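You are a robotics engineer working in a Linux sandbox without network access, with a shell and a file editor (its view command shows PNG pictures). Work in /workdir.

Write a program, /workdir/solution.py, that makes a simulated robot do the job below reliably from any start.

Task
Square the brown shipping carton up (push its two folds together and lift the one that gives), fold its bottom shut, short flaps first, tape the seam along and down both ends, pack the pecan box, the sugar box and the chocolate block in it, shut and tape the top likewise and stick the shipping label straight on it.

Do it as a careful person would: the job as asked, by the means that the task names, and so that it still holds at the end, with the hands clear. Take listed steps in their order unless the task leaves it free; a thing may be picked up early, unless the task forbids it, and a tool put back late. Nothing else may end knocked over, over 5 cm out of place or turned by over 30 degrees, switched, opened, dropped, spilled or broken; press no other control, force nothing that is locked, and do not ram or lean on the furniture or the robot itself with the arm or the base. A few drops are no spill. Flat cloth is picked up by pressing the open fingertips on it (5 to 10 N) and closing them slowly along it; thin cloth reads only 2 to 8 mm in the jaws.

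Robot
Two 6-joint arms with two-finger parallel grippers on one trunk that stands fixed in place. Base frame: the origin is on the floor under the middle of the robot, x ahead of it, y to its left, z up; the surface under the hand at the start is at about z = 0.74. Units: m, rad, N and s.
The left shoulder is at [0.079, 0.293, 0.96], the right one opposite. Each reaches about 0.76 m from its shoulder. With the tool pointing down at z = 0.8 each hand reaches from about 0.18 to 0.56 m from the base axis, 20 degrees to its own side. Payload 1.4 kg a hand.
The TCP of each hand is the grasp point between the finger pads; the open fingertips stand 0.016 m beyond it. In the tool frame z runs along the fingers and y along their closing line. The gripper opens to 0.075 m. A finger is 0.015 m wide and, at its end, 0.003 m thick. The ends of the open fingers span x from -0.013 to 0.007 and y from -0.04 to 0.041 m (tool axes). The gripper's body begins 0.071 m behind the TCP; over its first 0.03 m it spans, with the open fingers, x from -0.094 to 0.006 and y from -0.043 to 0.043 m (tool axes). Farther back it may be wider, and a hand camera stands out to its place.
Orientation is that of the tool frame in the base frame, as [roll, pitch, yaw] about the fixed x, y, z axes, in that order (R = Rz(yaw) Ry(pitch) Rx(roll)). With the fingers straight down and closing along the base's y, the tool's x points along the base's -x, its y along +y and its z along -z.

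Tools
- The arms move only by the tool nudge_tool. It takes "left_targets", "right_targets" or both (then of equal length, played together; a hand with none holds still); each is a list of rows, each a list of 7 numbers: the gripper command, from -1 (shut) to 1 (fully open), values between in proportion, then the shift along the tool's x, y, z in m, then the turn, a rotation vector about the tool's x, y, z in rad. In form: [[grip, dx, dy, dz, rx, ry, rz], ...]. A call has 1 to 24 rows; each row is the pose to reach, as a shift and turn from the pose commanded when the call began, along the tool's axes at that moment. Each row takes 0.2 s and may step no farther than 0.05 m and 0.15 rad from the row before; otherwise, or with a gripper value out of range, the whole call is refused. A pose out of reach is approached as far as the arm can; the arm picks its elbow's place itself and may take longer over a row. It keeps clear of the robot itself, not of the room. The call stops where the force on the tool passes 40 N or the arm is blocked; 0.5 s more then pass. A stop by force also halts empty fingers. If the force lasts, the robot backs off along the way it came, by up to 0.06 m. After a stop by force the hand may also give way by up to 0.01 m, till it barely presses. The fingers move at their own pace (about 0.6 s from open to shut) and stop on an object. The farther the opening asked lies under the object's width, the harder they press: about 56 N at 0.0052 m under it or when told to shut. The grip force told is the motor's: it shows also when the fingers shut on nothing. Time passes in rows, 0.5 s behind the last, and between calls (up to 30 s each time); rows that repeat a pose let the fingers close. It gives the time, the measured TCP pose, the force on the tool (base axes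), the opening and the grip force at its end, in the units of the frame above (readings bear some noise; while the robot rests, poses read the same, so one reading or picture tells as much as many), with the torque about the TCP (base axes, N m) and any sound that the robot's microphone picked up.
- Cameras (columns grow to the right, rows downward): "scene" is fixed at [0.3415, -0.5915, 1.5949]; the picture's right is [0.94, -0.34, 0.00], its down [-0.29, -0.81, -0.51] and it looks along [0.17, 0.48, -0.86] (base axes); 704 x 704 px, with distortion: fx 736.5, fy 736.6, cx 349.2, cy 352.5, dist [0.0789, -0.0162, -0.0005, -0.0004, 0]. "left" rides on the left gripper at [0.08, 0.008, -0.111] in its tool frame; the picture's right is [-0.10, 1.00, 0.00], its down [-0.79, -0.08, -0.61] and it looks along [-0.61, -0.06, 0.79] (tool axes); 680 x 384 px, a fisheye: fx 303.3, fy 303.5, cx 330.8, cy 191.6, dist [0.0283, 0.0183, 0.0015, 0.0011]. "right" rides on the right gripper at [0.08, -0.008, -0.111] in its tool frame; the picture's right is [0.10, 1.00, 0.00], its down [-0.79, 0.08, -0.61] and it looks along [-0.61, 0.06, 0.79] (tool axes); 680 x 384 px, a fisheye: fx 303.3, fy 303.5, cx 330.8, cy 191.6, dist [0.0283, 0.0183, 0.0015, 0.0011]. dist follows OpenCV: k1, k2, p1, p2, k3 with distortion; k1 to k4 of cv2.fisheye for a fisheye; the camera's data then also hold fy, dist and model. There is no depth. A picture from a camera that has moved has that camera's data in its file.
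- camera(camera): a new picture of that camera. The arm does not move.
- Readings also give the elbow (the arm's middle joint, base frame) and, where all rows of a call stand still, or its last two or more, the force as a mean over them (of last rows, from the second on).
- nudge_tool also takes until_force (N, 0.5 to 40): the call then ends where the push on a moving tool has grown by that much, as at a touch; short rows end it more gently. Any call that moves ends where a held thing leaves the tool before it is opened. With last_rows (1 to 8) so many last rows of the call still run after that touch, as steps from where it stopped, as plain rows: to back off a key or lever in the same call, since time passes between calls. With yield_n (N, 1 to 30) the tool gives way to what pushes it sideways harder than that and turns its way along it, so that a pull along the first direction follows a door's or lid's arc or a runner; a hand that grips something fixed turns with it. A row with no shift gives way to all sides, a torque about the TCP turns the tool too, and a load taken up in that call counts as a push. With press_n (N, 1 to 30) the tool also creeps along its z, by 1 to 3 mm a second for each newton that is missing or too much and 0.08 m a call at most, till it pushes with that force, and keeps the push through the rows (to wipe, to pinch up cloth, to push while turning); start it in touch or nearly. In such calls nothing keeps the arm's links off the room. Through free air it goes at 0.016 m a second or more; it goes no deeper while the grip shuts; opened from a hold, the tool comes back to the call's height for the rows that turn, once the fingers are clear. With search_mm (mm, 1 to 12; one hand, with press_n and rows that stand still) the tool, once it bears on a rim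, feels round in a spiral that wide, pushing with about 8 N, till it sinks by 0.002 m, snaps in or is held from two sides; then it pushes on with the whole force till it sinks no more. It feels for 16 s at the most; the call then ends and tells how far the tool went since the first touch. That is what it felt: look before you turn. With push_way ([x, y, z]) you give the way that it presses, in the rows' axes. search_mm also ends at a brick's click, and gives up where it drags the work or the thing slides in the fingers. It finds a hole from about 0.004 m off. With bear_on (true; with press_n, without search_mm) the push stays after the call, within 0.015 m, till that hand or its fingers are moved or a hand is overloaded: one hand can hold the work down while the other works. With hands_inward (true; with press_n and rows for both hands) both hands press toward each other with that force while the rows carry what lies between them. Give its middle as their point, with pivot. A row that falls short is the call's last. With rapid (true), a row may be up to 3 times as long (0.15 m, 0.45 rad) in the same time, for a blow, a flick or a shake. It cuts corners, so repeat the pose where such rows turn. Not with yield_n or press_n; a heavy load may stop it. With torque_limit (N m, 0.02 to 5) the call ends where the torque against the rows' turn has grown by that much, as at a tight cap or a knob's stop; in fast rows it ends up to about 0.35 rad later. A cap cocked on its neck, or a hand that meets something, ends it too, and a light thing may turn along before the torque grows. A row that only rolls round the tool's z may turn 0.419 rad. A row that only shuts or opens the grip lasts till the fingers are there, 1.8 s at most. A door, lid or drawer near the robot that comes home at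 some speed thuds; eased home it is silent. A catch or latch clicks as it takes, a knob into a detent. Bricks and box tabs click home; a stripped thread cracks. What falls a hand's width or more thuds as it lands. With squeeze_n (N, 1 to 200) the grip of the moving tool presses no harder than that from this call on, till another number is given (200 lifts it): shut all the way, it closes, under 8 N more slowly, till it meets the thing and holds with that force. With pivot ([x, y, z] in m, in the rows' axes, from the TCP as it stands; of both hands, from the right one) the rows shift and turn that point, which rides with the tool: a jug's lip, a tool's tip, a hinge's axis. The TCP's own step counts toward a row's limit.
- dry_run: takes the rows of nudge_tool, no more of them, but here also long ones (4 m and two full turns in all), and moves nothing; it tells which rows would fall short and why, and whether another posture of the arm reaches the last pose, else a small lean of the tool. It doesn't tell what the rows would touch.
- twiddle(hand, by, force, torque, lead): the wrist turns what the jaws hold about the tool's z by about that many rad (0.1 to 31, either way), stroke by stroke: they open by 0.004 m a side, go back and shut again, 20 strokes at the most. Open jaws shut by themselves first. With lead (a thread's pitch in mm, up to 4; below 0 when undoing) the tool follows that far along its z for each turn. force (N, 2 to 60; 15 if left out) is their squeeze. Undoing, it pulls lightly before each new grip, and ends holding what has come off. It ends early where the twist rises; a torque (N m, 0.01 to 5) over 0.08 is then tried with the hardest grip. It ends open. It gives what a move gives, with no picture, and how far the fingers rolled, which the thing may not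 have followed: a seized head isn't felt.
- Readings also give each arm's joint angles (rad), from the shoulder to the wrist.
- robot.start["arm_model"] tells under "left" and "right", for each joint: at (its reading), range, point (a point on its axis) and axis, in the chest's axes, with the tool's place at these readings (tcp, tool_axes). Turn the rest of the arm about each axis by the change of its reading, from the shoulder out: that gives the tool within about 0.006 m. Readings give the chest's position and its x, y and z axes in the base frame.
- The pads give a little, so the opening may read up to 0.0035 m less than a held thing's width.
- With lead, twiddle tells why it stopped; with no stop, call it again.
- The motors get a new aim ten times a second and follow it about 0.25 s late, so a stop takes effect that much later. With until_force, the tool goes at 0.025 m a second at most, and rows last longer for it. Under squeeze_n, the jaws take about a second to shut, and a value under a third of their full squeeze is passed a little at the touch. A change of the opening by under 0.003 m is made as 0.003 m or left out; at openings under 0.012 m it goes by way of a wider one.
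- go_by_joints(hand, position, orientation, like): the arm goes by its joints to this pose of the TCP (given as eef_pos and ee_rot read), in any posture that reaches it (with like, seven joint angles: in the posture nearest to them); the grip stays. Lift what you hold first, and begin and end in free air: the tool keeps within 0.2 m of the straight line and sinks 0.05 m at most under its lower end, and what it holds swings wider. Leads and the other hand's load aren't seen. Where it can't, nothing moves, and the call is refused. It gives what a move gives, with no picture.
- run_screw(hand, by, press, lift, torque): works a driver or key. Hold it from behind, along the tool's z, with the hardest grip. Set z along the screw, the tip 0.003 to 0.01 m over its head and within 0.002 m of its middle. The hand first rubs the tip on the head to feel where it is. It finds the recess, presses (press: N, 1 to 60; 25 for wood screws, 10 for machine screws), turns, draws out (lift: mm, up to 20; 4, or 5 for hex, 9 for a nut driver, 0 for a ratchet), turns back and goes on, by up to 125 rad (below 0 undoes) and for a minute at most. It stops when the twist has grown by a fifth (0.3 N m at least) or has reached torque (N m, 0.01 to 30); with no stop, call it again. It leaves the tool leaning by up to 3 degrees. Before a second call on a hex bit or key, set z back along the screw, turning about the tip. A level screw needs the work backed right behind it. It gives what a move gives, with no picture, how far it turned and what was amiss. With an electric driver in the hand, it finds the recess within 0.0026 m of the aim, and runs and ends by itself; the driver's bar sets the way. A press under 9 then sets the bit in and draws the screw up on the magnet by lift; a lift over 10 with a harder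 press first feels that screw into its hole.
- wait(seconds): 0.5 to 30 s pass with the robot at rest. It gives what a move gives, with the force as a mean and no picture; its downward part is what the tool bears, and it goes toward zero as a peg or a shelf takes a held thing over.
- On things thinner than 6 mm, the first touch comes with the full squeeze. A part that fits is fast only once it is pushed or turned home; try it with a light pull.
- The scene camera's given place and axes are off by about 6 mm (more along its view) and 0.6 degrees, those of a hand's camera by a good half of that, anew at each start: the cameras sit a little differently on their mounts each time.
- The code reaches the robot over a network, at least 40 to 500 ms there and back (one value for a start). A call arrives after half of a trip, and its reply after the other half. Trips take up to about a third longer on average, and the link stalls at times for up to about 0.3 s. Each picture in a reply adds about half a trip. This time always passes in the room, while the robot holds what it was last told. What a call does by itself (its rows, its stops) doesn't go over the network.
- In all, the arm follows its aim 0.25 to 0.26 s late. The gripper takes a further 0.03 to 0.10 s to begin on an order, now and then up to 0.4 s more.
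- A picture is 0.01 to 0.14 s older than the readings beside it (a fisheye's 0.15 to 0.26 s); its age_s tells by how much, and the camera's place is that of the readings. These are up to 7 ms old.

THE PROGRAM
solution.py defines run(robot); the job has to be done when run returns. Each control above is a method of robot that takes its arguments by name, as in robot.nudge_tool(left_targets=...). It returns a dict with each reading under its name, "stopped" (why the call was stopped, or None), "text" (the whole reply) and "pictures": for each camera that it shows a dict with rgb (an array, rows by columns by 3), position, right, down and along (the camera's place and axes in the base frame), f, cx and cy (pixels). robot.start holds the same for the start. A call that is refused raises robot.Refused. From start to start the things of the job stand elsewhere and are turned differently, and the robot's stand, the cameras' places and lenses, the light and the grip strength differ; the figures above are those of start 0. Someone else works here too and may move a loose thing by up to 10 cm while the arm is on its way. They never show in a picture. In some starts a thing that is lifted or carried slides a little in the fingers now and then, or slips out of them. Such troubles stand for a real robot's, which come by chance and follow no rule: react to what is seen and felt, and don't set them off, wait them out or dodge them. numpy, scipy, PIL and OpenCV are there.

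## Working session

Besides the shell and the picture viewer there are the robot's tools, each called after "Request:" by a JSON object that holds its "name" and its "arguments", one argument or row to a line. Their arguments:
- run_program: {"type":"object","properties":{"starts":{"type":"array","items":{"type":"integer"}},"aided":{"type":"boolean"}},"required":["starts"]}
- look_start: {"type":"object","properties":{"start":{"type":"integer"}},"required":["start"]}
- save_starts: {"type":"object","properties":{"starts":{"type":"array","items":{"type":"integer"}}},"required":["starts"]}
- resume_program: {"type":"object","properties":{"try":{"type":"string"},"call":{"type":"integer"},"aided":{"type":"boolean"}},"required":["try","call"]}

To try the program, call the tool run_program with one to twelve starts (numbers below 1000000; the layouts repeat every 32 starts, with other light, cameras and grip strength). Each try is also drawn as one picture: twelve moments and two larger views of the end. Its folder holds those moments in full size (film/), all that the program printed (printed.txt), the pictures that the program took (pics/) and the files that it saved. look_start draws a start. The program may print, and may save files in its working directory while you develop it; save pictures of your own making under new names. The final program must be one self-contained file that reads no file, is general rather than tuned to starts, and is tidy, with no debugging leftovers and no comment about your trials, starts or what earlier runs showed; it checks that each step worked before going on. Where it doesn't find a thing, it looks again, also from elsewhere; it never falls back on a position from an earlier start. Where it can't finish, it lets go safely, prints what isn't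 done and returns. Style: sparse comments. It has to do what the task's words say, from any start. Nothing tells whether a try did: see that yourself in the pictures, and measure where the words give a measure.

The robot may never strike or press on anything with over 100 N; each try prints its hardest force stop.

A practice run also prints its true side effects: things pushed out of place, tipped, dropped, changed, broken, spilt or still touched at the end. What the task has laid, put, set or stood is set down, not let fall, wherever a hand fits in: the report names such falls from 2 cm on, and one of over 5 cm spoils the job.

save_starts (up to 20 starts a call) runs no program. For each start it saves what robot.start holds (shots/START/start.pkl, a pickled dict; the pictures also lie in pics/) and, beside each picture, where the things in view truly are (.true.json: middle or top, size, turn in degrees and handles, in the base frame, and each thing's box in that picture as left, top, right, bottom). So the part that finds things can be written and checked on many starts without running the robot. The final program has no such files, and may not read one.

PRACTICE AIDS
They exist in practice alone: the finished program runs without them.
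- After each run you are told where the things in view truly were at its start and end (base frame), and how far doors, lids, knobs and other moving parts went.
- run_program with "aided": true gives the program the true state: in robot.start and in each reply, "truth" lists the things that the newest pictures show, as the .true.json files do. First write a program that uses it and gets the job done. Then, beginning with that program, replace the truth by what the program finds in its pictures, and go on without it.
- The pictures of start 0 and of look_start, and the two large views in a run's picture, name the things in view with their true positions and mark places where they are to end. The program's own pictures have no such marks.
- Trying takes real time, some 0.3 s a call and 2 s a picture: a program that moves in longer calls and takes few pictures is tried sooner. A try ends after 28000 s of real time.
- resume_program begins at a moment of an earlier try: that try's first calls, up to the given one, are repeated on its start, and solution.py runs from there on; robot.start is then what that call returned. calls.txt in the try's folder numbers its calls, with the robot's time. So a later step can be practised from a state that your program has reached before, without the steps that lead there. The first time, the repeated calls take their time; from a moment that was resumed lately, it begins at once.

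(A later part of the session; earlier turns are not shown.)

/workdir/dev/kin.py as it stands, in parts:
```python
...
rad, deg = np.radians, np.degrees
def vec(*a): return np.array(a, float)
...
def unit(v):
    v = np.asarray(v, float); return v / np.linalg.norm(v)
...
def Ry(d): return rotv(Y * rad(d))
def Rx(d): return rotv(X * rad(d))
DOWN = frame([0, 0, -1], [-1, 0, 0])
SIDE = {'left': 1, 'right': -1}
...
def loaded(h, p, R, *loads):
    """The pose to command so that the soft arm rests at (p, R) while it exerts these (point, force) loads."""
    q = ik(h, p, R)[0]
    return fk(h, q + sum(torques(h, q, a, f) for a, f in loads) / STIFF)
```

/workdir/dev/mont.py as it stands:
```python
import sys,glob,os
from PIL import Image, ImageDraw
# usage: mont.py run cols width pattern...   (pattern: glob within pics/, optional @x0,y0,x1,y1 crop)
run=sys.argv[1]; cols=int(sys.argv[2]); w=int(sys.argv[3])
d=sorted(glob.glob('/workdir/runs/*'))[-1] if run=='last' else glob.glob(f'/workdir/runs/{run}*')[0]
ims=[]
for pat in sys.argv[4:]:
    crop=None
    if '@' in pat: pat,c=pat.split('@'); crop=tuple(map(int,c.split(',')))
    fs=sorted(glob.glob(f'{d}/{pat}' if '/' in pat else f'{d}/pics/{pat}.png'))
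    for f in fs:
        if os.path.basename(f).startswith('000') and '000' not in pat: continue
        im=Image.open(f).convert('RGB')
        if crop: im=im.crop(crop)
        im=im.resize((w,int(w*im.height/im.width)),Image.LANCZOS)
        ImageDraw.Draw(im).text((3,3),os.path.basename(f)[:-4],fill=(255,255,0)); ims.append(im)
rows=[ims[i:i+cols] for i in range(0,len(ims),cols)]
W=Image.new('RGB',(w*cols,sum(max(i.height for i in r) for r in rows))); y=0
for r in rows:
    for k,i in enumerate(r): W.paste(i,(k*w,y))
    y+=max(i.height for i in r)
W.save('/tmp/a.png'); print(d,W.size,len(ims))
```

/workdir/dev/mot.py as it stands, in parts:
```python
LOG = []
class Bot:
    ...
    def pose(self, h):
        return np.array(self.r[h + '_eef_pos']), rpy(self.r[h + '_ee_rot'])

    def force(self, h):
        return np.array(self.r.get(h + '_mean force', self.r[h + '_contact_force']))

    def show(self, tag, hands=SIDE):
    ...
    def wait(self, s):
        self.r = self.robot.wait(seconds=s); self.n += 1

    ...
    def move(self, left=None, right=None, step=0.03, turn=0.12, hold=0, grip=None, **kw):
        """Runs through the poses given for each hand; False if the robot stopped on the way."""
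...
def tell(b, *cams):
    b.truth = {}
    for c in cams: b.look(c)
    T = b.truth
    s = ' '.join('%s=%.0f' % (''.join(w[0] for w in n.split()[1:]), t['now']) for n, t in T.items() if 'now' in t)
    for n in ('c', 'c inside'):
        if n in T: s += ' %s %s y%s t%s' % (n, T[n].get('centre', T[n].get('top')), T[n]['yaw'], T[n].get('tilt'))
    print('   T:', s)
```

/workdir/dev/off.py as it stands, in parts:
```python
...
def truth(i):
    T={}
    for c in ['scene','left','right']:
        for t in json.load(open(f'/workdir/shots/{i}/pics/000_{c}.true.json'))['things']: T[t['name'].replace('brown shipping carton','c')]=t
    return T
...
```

Request:
{"name": "run_program", "arguments": {
  "starts": [27],
  "aided": true
}}

```text
start 27: the program ran to its end; ended at 17 s after 21 calls; force stops 0; side effects: kit carton right is still touched; kit carton back is still touched; kit carton left is still touched; picture: runs/010_start27/film.png
truly, at the start (base frame, m): brown shipping carton middle [0.425, 0.1, 0.742], turned -90.0 degrees; pecan box middle [0.436, 0.316, 0.762], turned 87.0 degrees; brown shipping carton inside top [0.375, 0.1, 0.823], turned -90.0 degrees; sugar box middle [0.275, -0.273, 0.762], turned 75.0 degrees; chocolate block middle [0.29, 0.36, 0.753], turned -92.0 degrees; shipping label middle [0.518, 0.31, 0.815], turned -90.0 degrees; brown shipping carton back bottom flap middle [0.329, -0.06, 0.751], turned to 0.0 degrees (shut 90.0, open 0.0); brown shipping carton right bottom flap middle [0.333, -0.09, 0.745], turned to -0.0 degrees (shut 90.0, open 0.0); brown shipping carton left bottom flap middle [0.333, 0.13, 0.748], turned to 0.0 degrees (shut 90.0, open 0.0); brown shipping carton back wall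 middle [0.425, -0.06, 0.751], turned to 178.0 degrees (shut 90.0, open 0.0); brown shipping carton front bottom flap middle [0.329, 0.1, 0.742], turned to 0.0 degrees (shut 90.0, open 0.0); brown shipping carton left wall middle [0.425, 0.13, 0.748], turned to 2.0 degrees (shut 90.0, open 0.0); label feeder middle [0.544, 0.31, 0.777], turned -90.0 degrees; brown shipping carton right wall middle [0.425, -0.09, 0.745], turned to 2.0 degrees (shut 90.0, open 0.0); brown shipping carton left top flap middle [0.517, 0.13, 0.748], turned to 0.0 degrees (shut 90.0, open 0.0); brown shipping carton back top flap middle [0.521, -0.06, 0.751], turned to 0.0 degrees (shut 90.0, open 0.0)
truly, at the end (base frame, m): brown shipping carton middle [0.422, 0.105, 0.746], turned -92.0 degrees; pecan box middle [0.438, 0.319, 0.762], turned 87.0 degrees; brown shipping carton inside top [0.372, 0.11, 0.828], turned -92.0 degrees; sugar box middle [0.275, -0.273, 0.762], turned 75.0 degrees; chocolate block middle [0.29, 0.36, 0.753], turned -92.0 degrees; shipping label middle [0.518, 0.31, 0.815], turned -90.0 degrees; brown shipping carton left wall middle [0.423, 0.136, 0.752], turned to 2.1 degrees (shut 90.0, open 0.0); brown shipping carton right wall middle [0.415, -0.085, 0.757], turned to 2.1 degrees (shut 90.0, open 0.0); brown shipping carton left bottom flap middle [0.33, 0.139, 0.752], turned to 0.0 degrees (shut 90.0, open 0.0); brown shipping carton right bottom flap middle [0.323, -0.081, 0.757], turned to -0.0 degrees (shut 90.0, open 0.0); brown shipping carton back wall middle [0.416, -0.054, 0.763], turned to 177.9 degrees (shut 90.0, open 0.0); brown shipping carton right top flap middle [0.507, -0.088, 0.757], turned to -0.0 degrees (shut 90.0, open 0.0); brown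 shipping carton front bottom flap middle [0.325, 0.109, 0.746], turned to -0.0 degrees (shut 90.0, open 0.0); brown shipping carton left top flap middle [0.515, 0.132, 0.752], turned to 0.0 degrees (shut 90.0, open 0.0); brown shipping carton back bottom flap middle [0.32, -0.051, 0.763], turned to 0.0 degrees (shut 90.0, open 0.0); brown shipping carton back top flap middle [0.512, -0.057, 0.763], turned to 0.0 degrees (shut 90.0, open 0.0)
truly, parts that move: brown shipping carton back bottom flap turns from 90 (shut) to 0 (open) degrees: 0 at the start, 0 to 0 on the way, 0 at the end; brown shipping carton right bottom flap turns from 90 (shut) to 0 (open) degrees: -0 at the start, -0 to -0 on the way, -0 at the end; brown shipping carton left bottom flap turns from 90 (shut) to 0 (open) degrees: 0 at the start, 0 to 0 on the way, 0 at the end; brown shipping carton back wall turns from 90 (shut) to 0 (open) degrees: 178 at the start, 177.9 to 178 on the way, 177.9 at the end; brown shipping carton front bottom flap turns from 90 (shut) to 0 (open) degrees: 0 at the start, 0 to 0 on the way, -0 at the end; brown shipping carton left wall turns from 90 (shut) to 0 (open) degrees: 2 at the start, 2 to 2.1 on the way, 2.1 at the end; brown shipping carton right wall turns from 90 (shut) to 0 (open) degrees: 2 at the start, 2 to 2.1 on the way, 2.1 at the end; brown shipping carton left top flap turns from 90 (shut) to 0 (open) degrees: 0 at the start, 0 to 0 on the way, 0 at the end
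.746] y-91.0 t2 c inside [0.375, 0.111, 0.829] y-91.0 tNone
#6 sq21 t=9 | l p[0.407 0.222 0.752] e[ 13  42 -11] a[ 9.5 -2.1  3.8] F[-0. 11.  3.] w0.0000 | r p[ 0.401 -0.161  0.776] e[  1 -45 -22] a[-9.7  0.3 -4.4] F[  0. -10.  -1.] w0.0000
   T: lw=2 rw=2 lbf=0 rbf=-0 bw=178 rtf=-0 fbf=-0 ltf=0 bbf=0 btf=0 c [0.424, 0.107, 0.746] y-91.0 t2 c inside [0.374, 0.111, 0.828] y-91.0 tNone
#8 sq18 t=10 | l p[0.407 0.221 0.753] e[ 12  44 -11] a[ 9.3 -1.9  3.8] F[ 1. 11.  2.] w0.0000 | r p[ 0.401 -0.16   0.776] e[  0 -46 -22] a[-10.    0.9  -4.3] F[ -1. -10.  -0.] w0.0000
   T: lw=2 rw=2 lbf=0 rbf=-0 bw=178 rtf=-0 fbf=-0 ltf=0 bbf=0 btf=0 c [0.424, 0.107, 0.746] y-92.0 t2 c inside [0.374, 0.111, 0.828] y-92.0 tNone
#10 sq15 t=11 | l p[0.407 0.221 0.753] e[ 11  45 -10] a[ 9.6 -1.8  3.7] F[ 0. 11.  4.] w0.0000 | r p[ 0.398 -0.159  0.776] e[ -3 -47 -22] a[-10.4   1.2  -4. ] F[ -1. -10.  -1.] w0.0000
   T: lw=2 rw=2 lbf=0 rbf=-0 bw=178 rtf=-0 fbf=-0 ltf=0 bbf=0 btf=0 c [0.423, 0.107, 0.745] y-92.0 t2 c inside [0.373, 0.111, 0.827] y-92.0 tNone
#12 sq12 t=12 | l p[0.407 0.22  0.752] e[ 10  47 -10] a[ 9.9 -1.4  3.7] F[-1. 12.  4.] w0.0000 | r p[ 0.398 -0.158  0.777] e[ -4 -48 -20] a[-10.6   1.5  -3.8] F[  2. -10.  -1.] w0.0000
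   T: lw=2 rw=2 lbf=0 rbf=-0 bw=178 rtf=-0 fbf=-0 ltf=0 bbf=0 btf=0 c [0.422, 0.107, 0.746] y-92.0 t2 c inside [0.373, 0.111, 0.827] y-92.0 tNone
#14 sq9 t=14 | l p[0.407 0.219 0.753] e[ 9 48 -9] a[10.4 -1.5  3.9] F[ 1. 10.  2.] w0.0000 | r p[ 0.397 -0.157  0.778] e[ -6 -50 -19] a[-10.8   1.7  -3.6] F[-1. -9. -0.] w0.0000
   T: lw=2 rw=2 lbf=0 rbf=-0 bw=178 rtf=-0 fbf=-0 ltf=0 bbf=0 btf=0 c [0.422, 0.106, 0.746] y-92.0 t2 c inside [0.373, 0.111, 0.827] y-92.0 tNone
#16 sq6 t=15 | l p[0.406 0.218 0.753] e[ 7 49 -8] a[10.8 -1.1  3.4] F[-0. 11.  1.] w0.0000 | r p[ 0.397 -0.157  0.78 ] e[ -7 -52 -15] a[-10.8   1.7  -3.3] F[  0. -11.  -0.] w0.0000
   T: lw=2 rw=2 lbf=0 rbf=-0 bw=178 rtf=-0 fbf=-0 ltf=0 bbf=0 btf=0 c [0.422, 0.105, 0.746] y-92.0 t2 c inside [0.372, 0.111, 0.828] y-92.0 tNone
#18 sq3 t=16 | l p[0.406 0.218 0.753] e[ 6 50 -7] a[11.  -1.3  3.4] F[ 0. 11.  3.] w0.0000 | r p[ 0.397 -0.156  0.78 ] e[ -7 -53 -14] a[-10.8   1.7  -3.3] F[  0. -10.   0.] w0.0000
   T: lw=2 rw=2 lbf=0 rbf=-0 bw=178 rtf=-0 fbf=-0 ltf=0 bbf=0 btf=0 c [0.422, 0.105, 0.746] y-92.0 t2 c inside [0.372, 0.11, 0.828] y-92.0 tNone
   T: lw=2 rw=2 lbf=0 rbf=-0 bw=178 rtf=-0 fbf=-0 ltf=0 bbf=0 btf=0 c [0.422, 0.105, 0.746] y-92.0 t2 c inside [0.372, 0.11, 0.828] y-92.0 tNone
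```

```bash
cd /workdir; sed -i "s/'%s=%.0f' % (''.join/'%s=%.1f' % (''.join/" dev/mot.py; cat > dev/e3.py <<'EOF'
def run(robot):
    b = Bot(robot)
    cx, yl = 0.42, 0.21
    def P(h,p,tilt,F=(0,0,0)):
        R=Rx(-SIDE[h]*tilt)@Ry(-20)@DOWN
        return loaded(h,p-0.016*R[:,2],R,(p,vec(*F)))
    b.move(left=[P('left',vec(cx,yl+0.022,z),15) for z in (0.86,0.736)], right=[P('right',vec(cx,yl-0.392,z),15) for z in (0.86,0.742)], grip={'left':-1,'right':-1})
    b.move(left=P('left',vec(cx,yl+0.012,0.738),15,(0,-3,-2)),right=P('right',vec(cx,yl-0.372,0.745),15,(0,3,0)),step=0.008)
    out=[]
    for F,t in [(12,15),(18,15),(24,15),(24,20),(24,25),(24,10),(24,5),(24,0),(30,0),(30,8),(30,16),(30,24)]:
        b.move(left=P('left',vec(cx,yl+0.012,0.738),t,(0,-F,-2)),right=P('right',vec(cx,yl-0.372,0.762),t,(0,F,1)),step=0.01); b.show('sq%d'%t); tell(b,'left')
        out.append((F,t,[x['now'] for n,x in b.truth.items() if 'wall' in n][:1]))
        if any(10<t.get('now',0)<170 for n,t in b.truth.items() if 'wall' in n): break
    tell(b,'scene','right')
    print(' '*1500,out)
    pickle.dump(LOG,open('log.pkl','wb'))
EOF
cat dev/kin.py dev/mot.py dev/e3.py > solution.py
```

```text
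(no output)
```

Request:
{"name": "run_program", "arguments": {
  "starts": [27],
  "aided": true
}}

```text
start 27: the program ran to its end; ended at 23 s after 28 calls; force stops 0; side effects: kit carton is still touched; kit carton right is still touched; kit carton back is still touched; kit carton left is still touched; picture: runs/011_start27/film.png
truly, at the start (base frame, m): brown shipping carton middle [0.425, 0.1, 0.742], turned -90.0 degrees; pecan box middle [0.436, 0.316, 0.762], turned 87.0 degrees; brown shipping carton inside top [0.375, 0.1, 0.823], turned -90.0 degrees; sugar box middle [0.275, -0.273, 0.762], turned 75.0 degrees; chocolate block middle [0.29, 0.36, 0.753], turned -92.0 degrees; shipping label middle [0.518, 0.31, 0.815], turned -90.0 degrees; brown shipping carton back bottom flap middle [0.329, -0.06, 0.751], turned to 0.0 degrees (shut 90.0, open 0.0); brown shipping carton right bottom flap middle [0.333, -0.09, 0.745], turned to -0.0 degrees (shut 90.0, open 0.0); brown shipping carton left bottom flap middle [0.333, 0.13, 0.748], turned to 0.0 degrees (shut 90.0, open 0.0); brown shipping carton back wall middle [0.425, -0.06, 0.751], turned to 178.0 degrees (shut 90.0, open 0.0); brown shipping carton front bottom flap middle [0.329, 0.1, 0.742], turned to 0.0 degrees (shut 90.0, open 0.0); brown shipping carton left wall middle [0.425, 0.13, 0.748], turned to 2.0 degrees (shut 90.0, open 0.0); label feeder middle [0.544, 0.31, 0.777], turned -90.0 degrees; brown shipping carton right wall middle [0.425, -0.09, 0.745], turned to 2.0 degrees (shut 90.0, open 0.0); brown shipping carton left top flap middle [0.517, 0.13, 0.748], turned to 0.0 degrees (shut 90.0, open 0.0); brown shipping carton back top flap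 middle [0.521, -0.06, 0.751], turned to 0.0 degrees (shut 90.0, open 0.0)
truly, at the end (base frame, m): brown shipping carton middle [0.44, 0.103, 0.76], turned -114.0 degrees; pecan box middle [0.362, 0.324, 0.762], turned 87.0 degrees; brown shipping carton inside top [0.389, 0.111, 0.841], turned -114.0 degrees; sugar box middle [0.275, -0.273, 0.762], turned 75.0 degrees; chocolate block middle [0.29, 0.36, 0.753], turned -92.0 degrees; shipping label middle [0.518, 0.31, 0.815], turned -90.0 degrees; brown shipping carton left wall middle [0.452, 0.13, 0.794], turned to 17.7 degrees (shut 90.0, open 0.0); brown shipping carton right wall middle [0.362, -0.068, 0.753], turned to 17.7 degrees (shut 90.0, open 0.0); brown shipping carton left bottom flap middle [0.368, 0.168, 0.794], turned to 0.0 degrees (shut 90.0, open 0.0); brown shipping carton back wall middle [0.374, -0.042, 0.786], turned to 162.3 degrees (shut 90.0, open 0.0); label feeder middle [0.544, 0.31, 0.777], turned -90.0 degrees; brown shipping carton right bottom flap middle [0.278, -0.03, 0.753], turned to -0.0 degrees (shut 90.0, open 0.0); brown shipping carton right top flap middle [0.446, -0.106, 0.753], turned to -0.0 degrees (shut 90.0, open 0.0); brown shipping carton front bottom flap middle [0.352, 0.143, 0.76], turned to 0.0 degrees (shut 90.0, open 0.0); brown shipping carton left top flap middle [0.536, 0.092, 0.794], turned to 0.0 degrees (shut 90.0, open 0.0); brown shipping carton back bottom flap middle [0.286, -0.002, 0.786], turned to 0.0 degrees (shut 90.0, open 0.0)
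truly, parts that move: brown shipping carton back bottom flap turns from 90 (shut) to 0 (open) degrees: 0 at the start, 0 to 0 on the way, 0 at the end; brown shipping carton right bottom flap turns from 90 (shut) to 0 (open) degrees: -0 at the start, -0 to -0 on the way, -0 at the end; brown shipping carton left bottom flap turns from 90 (shut) to 0 (open) degrees: 0 at the start, 0 to 0 on the way, 0 at the end; brown shipping carton back wall turns from 90 (shut) to 0 (open) degrees: 178 at the start, 162.3 to 178 on the way, 162.3 at the end; brown shipping carton front bottom flap turns from 90 (shut) to 0 (open) degrees: 0 at the start, 0 to 0 on the way, 0 at the end; brown shipping carton left wall turns from 90 (shut) to 0 (open) degrees: 2 at the start, 2 to 17.7 on the way, 17.7 at the end; brown shipping carton right wall turns from 90 (shut) to 0 (open) degrees: 2 at the start, 2 to 17.7 on the way, 17.7 at the end; brown shipping carton left top flap turns from 90 (shut) to 0 (open) degrees: 0 at the start, 0 to 0 on the way, 0 at the end
1.1] F[ 5. 26. -1.] w0.0000 | r p[ 0.355 -0.154  0.772] e[ -20 -110  -66] a[-28.8   6.7  -9.6] F[ -1. -24.  -0.] w0.0000
   T: lw=6.4 rw=6.4 lbf=0.0 bw=173.6 rbf=-0.0 rtf=-0.0 ltf=0.0 fbf=0.0 bbf=0.0 btf=0.0 c [0.413, 0.103, 0.743] y-101.0 t1 c inside [0.364, 0.112, 0.825] y-101.0 tNone
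#25 sq24 t=22 | l p[0.459 0.212 0.78 ] e[ 88  92 -19] a[ 21.8 -17.6  13.6] F[ 8. 25.  3.] w0.0000 | r p[ 0.325 -0.139  0.774] e[-47 -82 -65] a[-23.9  12.3  -6.5] F[ -7. -24.   0.] w0.0000
   T: lw=16.0 rw=16.0 lbf=0.0 bw=164.0 rbf=-0.0 rtf=-0.0 fbf=0.0 ltf=0.0 bbf=0.0 c [0.437, 0.104, 0.758] y-113.0 t9 c inside [0.387, 0.113, 0.839] y-113.0 tNone
   T: lw=17.7 rw=17.7 lbf=0.0 bw=162.3 rbf=-0.0 rtf=-0.0 fbf=0.0 ltf=0.0 bbf=0.0 c [0.44, 0.103, 0.76] y-114.0 t10 c inside [0.389, 0.111, 0.841] y-114.0 tNone
                                                                                                                                                                                                                                                                                                                                                                                                                                                                                                                                                                                                                                                                                                                                                                                                                                                                                                                                                                                                                                                                                                                                                                                                                                                                                                                                                                                                                                                                                                                                                             [(12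, 15, [2.0]), (18, 15, [2.0]), (24, 15, [2.0]), (24, 20, [2.0]), (24, 25, [2.0]), (24, 10, [2.0]), (24, 5, [2.1]), (24, 0, [2.2]), (30, 0, [2.2]), (30, 8, [6.4]), (30, 16, [6.4]), (30, 24, [16.0])]
```

```bash
cd /workdir; grep -v '^   T' runs/011_start27/printed.txt | cut -c1-200 | sed -n '3p;8,12p'; ls runs/011_start27/pics/*.png | xargs -n1 basename | tail -6| tr '\n' ' '; python3 dev/mont.py last 2 680 '02[0-9]_left' '0*_right' '0*_scene@0,0,704,450'
```

```text
#7 sq15 t=10 | l p[0.409 0.217 0.753] e[ 24  90 -31] a[21.2 -4.   8.5] F[ 1. 22.  1.] w0.0000 | r p[ 0.394 -0.156  0.777] e[  7 -93 -46] a[-21.4   0.4  -8.9] F[ -1. -20.  -0.] w0.0000
#17 sq0 t=16 | l p[0.404 0.211 0.754] e[ 11 101 -23] a[22.7 -2.   7. ] F[ 1. 22.  1.] w0.0000 | r p[ 0.379 -0.156  0.78 ] e[ -16 -110  -35] a[-23.6   4.3  -7.3] F[ -3. -23.   1.] w0.0000
#19 sq0 t=18 | l p[0.402 0.21  0.754] e[ 17 125 -34] a[28.5 -3.2  9.3] F[ 2. 28.  1.] w0.0000 | r p[ 0.378 -0.153  0.781] e[  -6 -133  -48] a[-29.6   2.9  -9.8] F[ -2. -27.   1.] w0.0000
#21 sq8 t=19 | l p[0.402 0.211 0.754] e[ 23 116 -40] a[28.2 -3.4  9.9] F[ 2. 25.  2.] w0.0000 | r p[ 0.364 -0.154  0.774] e[ -16 -124  -61] a[-30.3   5.8 -10.1] F[ -0. -25.   1.] w0.0000
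#23 sq16 t=21 | l p[0.412 0.214 0.755] e[ 38 107 -42] a[27.1 -6.5 11.1] F[ 5. 26. -1.] w0.0000 | r p[ 0.355 -0.154  0.772] e[ -20 -110  -66] a[-28.8   6.7  -9.6] F[ -1. -24.  -0.] w0.0000
#25 sq24 t=22 | l p[0.459 0.212 0.78 ] e[ 88  92 -19] a[ 21.8 -17.6  13.6] F[ 8. 25.  3.] w0.0000 | r p[ 0.325 -0.139  0.774] e[-47 -82 -65] a[-23.9  12.3  -6.5] F[ -7. -24.   0.] w0.0000
023_left.png 025_left.png 027_left.png 029_left.png 030_scene.png 031_right.png /workdir/runs/011_start27 (1360, 1586) 7
```

View /tmp/a.png

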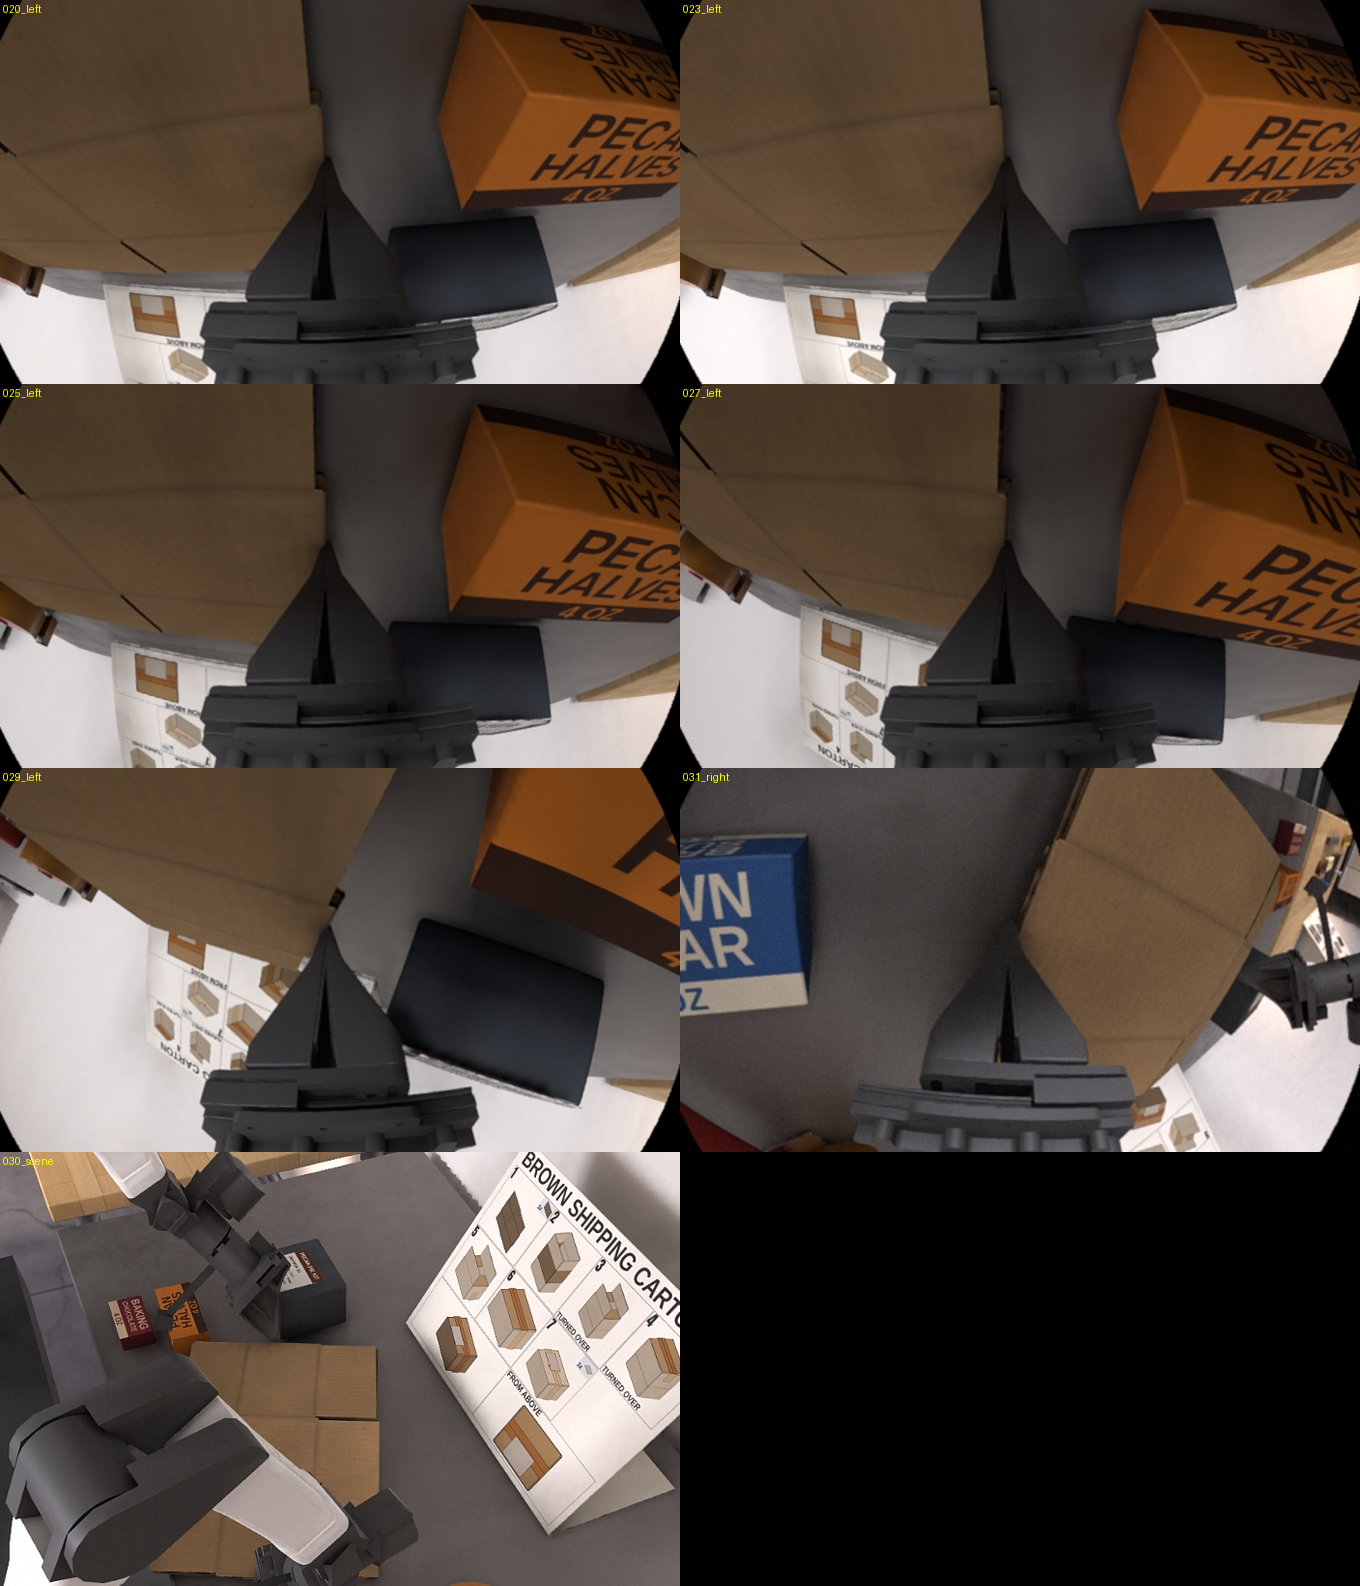

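```bash
cd /workdir; grep STOP runs/006_start27/printed.txt | cut -c150-; cat > dev/e3.py <<'EOF'
def run(robot):
    b = Bot(robot)
    cx, yl = 0.42, 0.21
    corr={h:np.zeros(3) for h in SIDE}
    def P(h,p,tilt,F=(0,0,0)):
        R=Rx(-SIDE[h]*tilt)@Ry(-20)@DOWN
        return loaded(h,p+corr[h]-0.016*R[:,2],R,(p,vec(*F)))
    def tipof(h):
        p,R=b.pose(h); return p+0.016*R[:,2]
    b.move(left=[P('left',vec(cx,yl+0.022,z),5) for z in (0.86,0.736)], right=[P('right',vec(cx,yl-0.392,z),5) for z in (0.86,0.742)], grip={'left':-1,'right':-1})
    b.move(left=P('left',vec(cx,yl+0.010,0.738),5,(0,-3,-2)),right=P('right',vec(cx,yl-0.376,0.745),5,(0,3,0)),step=0.008)
    out=[]
    def theta():
        tell(b,'left')
        return [x['now'] if 'back' not in n else 180-x['now'] for n,x in b.truth.items() if 'wall' in n][0]
    th=2
    def step(F,zr,yr=-0.376,tl=5,tr=5):
        d=unit(vec(0,0.38,0) if th<10 else tipof('left')-tipof('right'))
        b.move(left=P('left',vec(cx,yl+0.010,0.738),tl,-F*d-2*Z),right=P('right',vec(cx,yl+yr,zr),tr,F*d+Z*.5),step=0.015)
        for h in SIDE: corr[h][0]-=0.4*(tipof(h)[0]-cx)
        b.show('F%d'%F)
        t=theta()
        out.append('F%d th%.1f gap%.3f L%s R%s f%.0f,%.0f'%(F,t,np.linalg.norm(tipof('left')-tipof('right')),tipof('left').round(3),tipof('right').round(3),b.force('left')[1],b.force('right')[1]))
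        return t
    for F in (10,16,20,23,26,28,30,32,34,36):
        th=step(F,0.76)
        if th>12: break
    for F in (20,16,13,11,10,9):
        a=rad(min(th+10,105))
        th=step(F,0.74+0.16*np.sin(a),-0.215-0.16*np.cos(a),5+th/4,5+th/3)
    tell(b,'scene','right')
    b.move(right=(b.pose('right')[0]-0.04*Y,b.pose('right')[1]),left=b.pose('left'),step=0.01); out.append(str(theta()))
    b.wait(5); out.append(str(theta())); tell(b,'scene')
    print(' '*1200+'\n'+'\n'.join(out))
    pickle.dump(LOG,open('log.pkl','wb'))
EOF
cat dev/kin.py dev/mot.py dev/e3.py > solution.py
```

```text
0 STOP stopped in row 3 (left hand): the force on the tool passed its limit at 40 N (the readings are from after the stop); the commanded pose is now the measured one
```

Request:
{"name": "run_program", "arguments": {
  "starts": [27],
  "aided": true
}}

```text
start 27: the program ran to its end; ended at 36 s after 41 calls; force stops 0; side effects: none; picture: runs/012_start27/film.png
truly, at the start (base frame, m): brown shipping carton middle [0.425, 0.1, 0.742], turned -90.0 degrees; pecan box middle [0.436, 0.316, 0.762], turned 87.0 degrees; brown shipping carton inside top [0.375, 0.1, 0.823], turned -90.0 degrees; sugar box middle [0.275, -0.273, 0.762], turned 75.0 degrees; chocolate block middle [0.29, 0.36, 0.753], turned -92.0 degrees; shipping label middle [0.518, 0.31, 0.815], turned -90.0 degrees; brown shipping carton back bottom flap middle [0.329, -0.06, 0.751], turned to 0.0 degrees (shut 90.0, open 0.0); brown shipping carton right bottom flap middle [0.333, -0.09, 0.745], turned to -0.0 degrees (shut 90.0, open 0.0); brown shipping carton left bottom flap middle [0.333, 0.13, 0.748], turned to 0.0 degrees (shut 90.0, open 0.0); brown shipping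 carton back wall middle [0.425, -0.06, 0.751], turned to 178.0 degrees (shut 90.0, open 0.0); brown shipping carton front bottom flap middle [0.329, 0.1, 0.742], turned to 0.0 degrees (shut 90.0, open 0.0); brown shipping carton left wall middle [0.425, 0.13, 0.748], turned to 2.0 degrees (shut 90.0, open 0.0); label feeder middle [0.544, 0.31, 0.777], turned -90.0 degrees; brown shipping carton right wall middle [0.425, -0.09, 0.745], turned to 2.0 degrees (shut 90.0, open 0.0); brown shipping carton left top flap middle [0.517, 0.13, 0.748], turned to 0.0 degrees (shut 90.0, open 0.0); brown shipping carton back top flap middle [0.521, -0.06, 0.751], turned to 0.0 degrees (shut 90.0, open 0.0)
truly, at the end (base frame, m): brown shipping carton middle [0.419, 0.067, 0.742], turned -88.0 degrees; pecan box middle [0.436, 0.316, 0.762], turned 87.0 degrees; brown shipping carton inside top [0.37, 0.065, 0.823], turned -88.0 degrees; sugar box middle [0.275, -0.273, 0.762], turned 75.0 degrees; chocolate block middle [0.29, 0.36, 0.753], turned -92.0 degrees; shipping label middle [0.518, 0.31, 0.815], turned -90.0 degrees; brown shipping carton left wall middle [0.418, 0.097, 0.748], turned to 2.0 degrees (shut 90.0, open 0.0); brown shipping carton right wall middle [0.426, -0.123, 0.745], turned to 2.0 degrees (shut 90.0, open 0.0); brown shipping carton back wall middle [0.425, -0.093, 0.751], turned to 178.0 degrees (shut 90.0, open 0.0); brown shipping carton left top flap middle [0.511, 0.1, 0.748], turned to 0.0 degrees (shut 90.0, open 0.0); brown shipping carton right bottom flap middle [0.334, -0.126, 0.745], turned to -0.0 degrees (shut 90.0, open 0.0); brown shipping carton left bottom flap middle [0.326, 0.093, 0.748], turned to 0.0 degrees (shut 90.0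, open 0.0); brown shipping carton right top flap middle [0.519, -0.12, 0.745], turned to -0.0 degrees (shut 90.0, open 0.0); brown shipping carton back bottom flap middle [0.329, -0.097, 0.751], turned to 0.0 degrees (shut 90.0, open 0.0); brown shipping carton back top flap middle [0.522, -0.089, 0.751], turned to 0.0 degrees (shut 90.0, open 0.0); brown shipping carton front top flap middle [0.516, 0.07, 0.742], turned to 0.2 degrees (shut 90.0, open 0.0)
truly, parts that move: brown shipping carton back bottom flap turns from 90 (shut) to 0 (open) degrees: 0 at the start, 0 to 0 on the way, 0 at the end; brown shipping carton right bottom flap turns from 90 (shut) to 0 (open) degrees: -0 at the start, -0 to -0 on the way, -0 at the end; brown shipping carton left bottom flap turns from 90 (shut) to 0 (open) degrees: 0 at the start, 0 to 0 on the way, 0 at the end; brown shipping carton back wall turns from 90 (shut) to 0 (open) degrees: 178 at the start, 170.3 to 178 on the way, 178 at the end; brown shipping carton front bottom flap turns from 90 (shut) to 0 (open) degrees: 0 at the start, 0 to 0 on the way, 0 at the end; brown shipping carton left wall turns from 90 (shut) to 0 (open) degrees: 2 at the start, 2 to 9.7 on the way, 2 at the end; brown shipping carton right wall turns from 90 (shut) to 0 (open) degrees: 2 at the start, 2 to 9.7 on the way, 2 at the end; brown shipping carton left top flap turns from 90 (shut) to 0 (open) degrees: 0 at the start, 0 to 0 on the way, 0 at the end
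   T: lw=2.0 rw=2.0 bw=178.0 ltf=0.0 rbf=-0.0 lbf=0.0 rtf=-0.0 bbf=0.0 btf=0.0 ftf=0.2 c [0.419, 0.067, 0.742] y-88.0 t0 c inside [0.37, 0.065, 0.823] y-88.0 tNone
                                                                                                                                                                                                                                                                                                                                                                                                                                                                                                                                                                                                                                                                                                                                                                                                                                                                                                                                                                                                                                                                                                                                                                                                                                                
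F10 th2.0 gap0.373 L[0.416 0.213 0.738] R[ 0.406 -0.159  0.756] f10,-9
F16 th2.0 gap0.370 L[0.414 0.212 0.739] R[ 0.408 -0.157  0.761] f14,-12
F20 th2.1 gap0.367 L[0.414 0.211 0.738] R[ 0.407 -0.156  0.761] f19,-18
F23 th2.1 gap0.366 L[0.413 0.21  0.738] R[ 0.408 -0.155  0.761] f21,-21
F26 th7.7 gap0.363 L[0.413 0.209 0.738] R[ 0.409 -0.154  0.762] f24,-24
F28 th8.7 gap0.362 L[0.413 0.208 0.738] R[ 0.41  -0.153  0.764] f25,-25
F30 th9.3 gap0.361 L[0.413 0.207 0.739] R[ 0.412 -0.153  0.766] f27,-27
F32 th9.7 gap0.360 L[0.413 0.207 0.739] R[ 0.413 -0.152  0.767] f29,-31
F34 th2.0 gap0.401 L[0.409 0.23  0.738] R[ 0.407 -0.17   0.765] f3,-0
F36 th2.0 gap0.044 L[0.402 0.038 0.818] R[0.423 0.017 0.85 ] f1,1
F20 th2.0 gap0.150 L[0.436 0.099 0.775] R[ 0.449 -0.045  0.817] f-0,0
F16 th2.0 gap0.186 L[0.433 0.118 0.764] R[ 0.44  -0.063  0.805] f0,1
F13 th2.0 gap0.215 L[0.432 0.132 0.757] R[ 0.437 -0.079  0.799] f1,1
F11 th2.0 gap0.234 L[0.428 0.142 0.752] R[ 0.433 -0.087  0.794] f1,0
F10 th2.0 gap0.243 L[0.427 0.146 0.751] R[ 0.428 -0.093  0.792] f-0,-0
F9 th2.0 gap0.253 L[0.424 0.152 0.748] R[ 0.425 -0.098  0.791] f0,0
2.0
2.0
```

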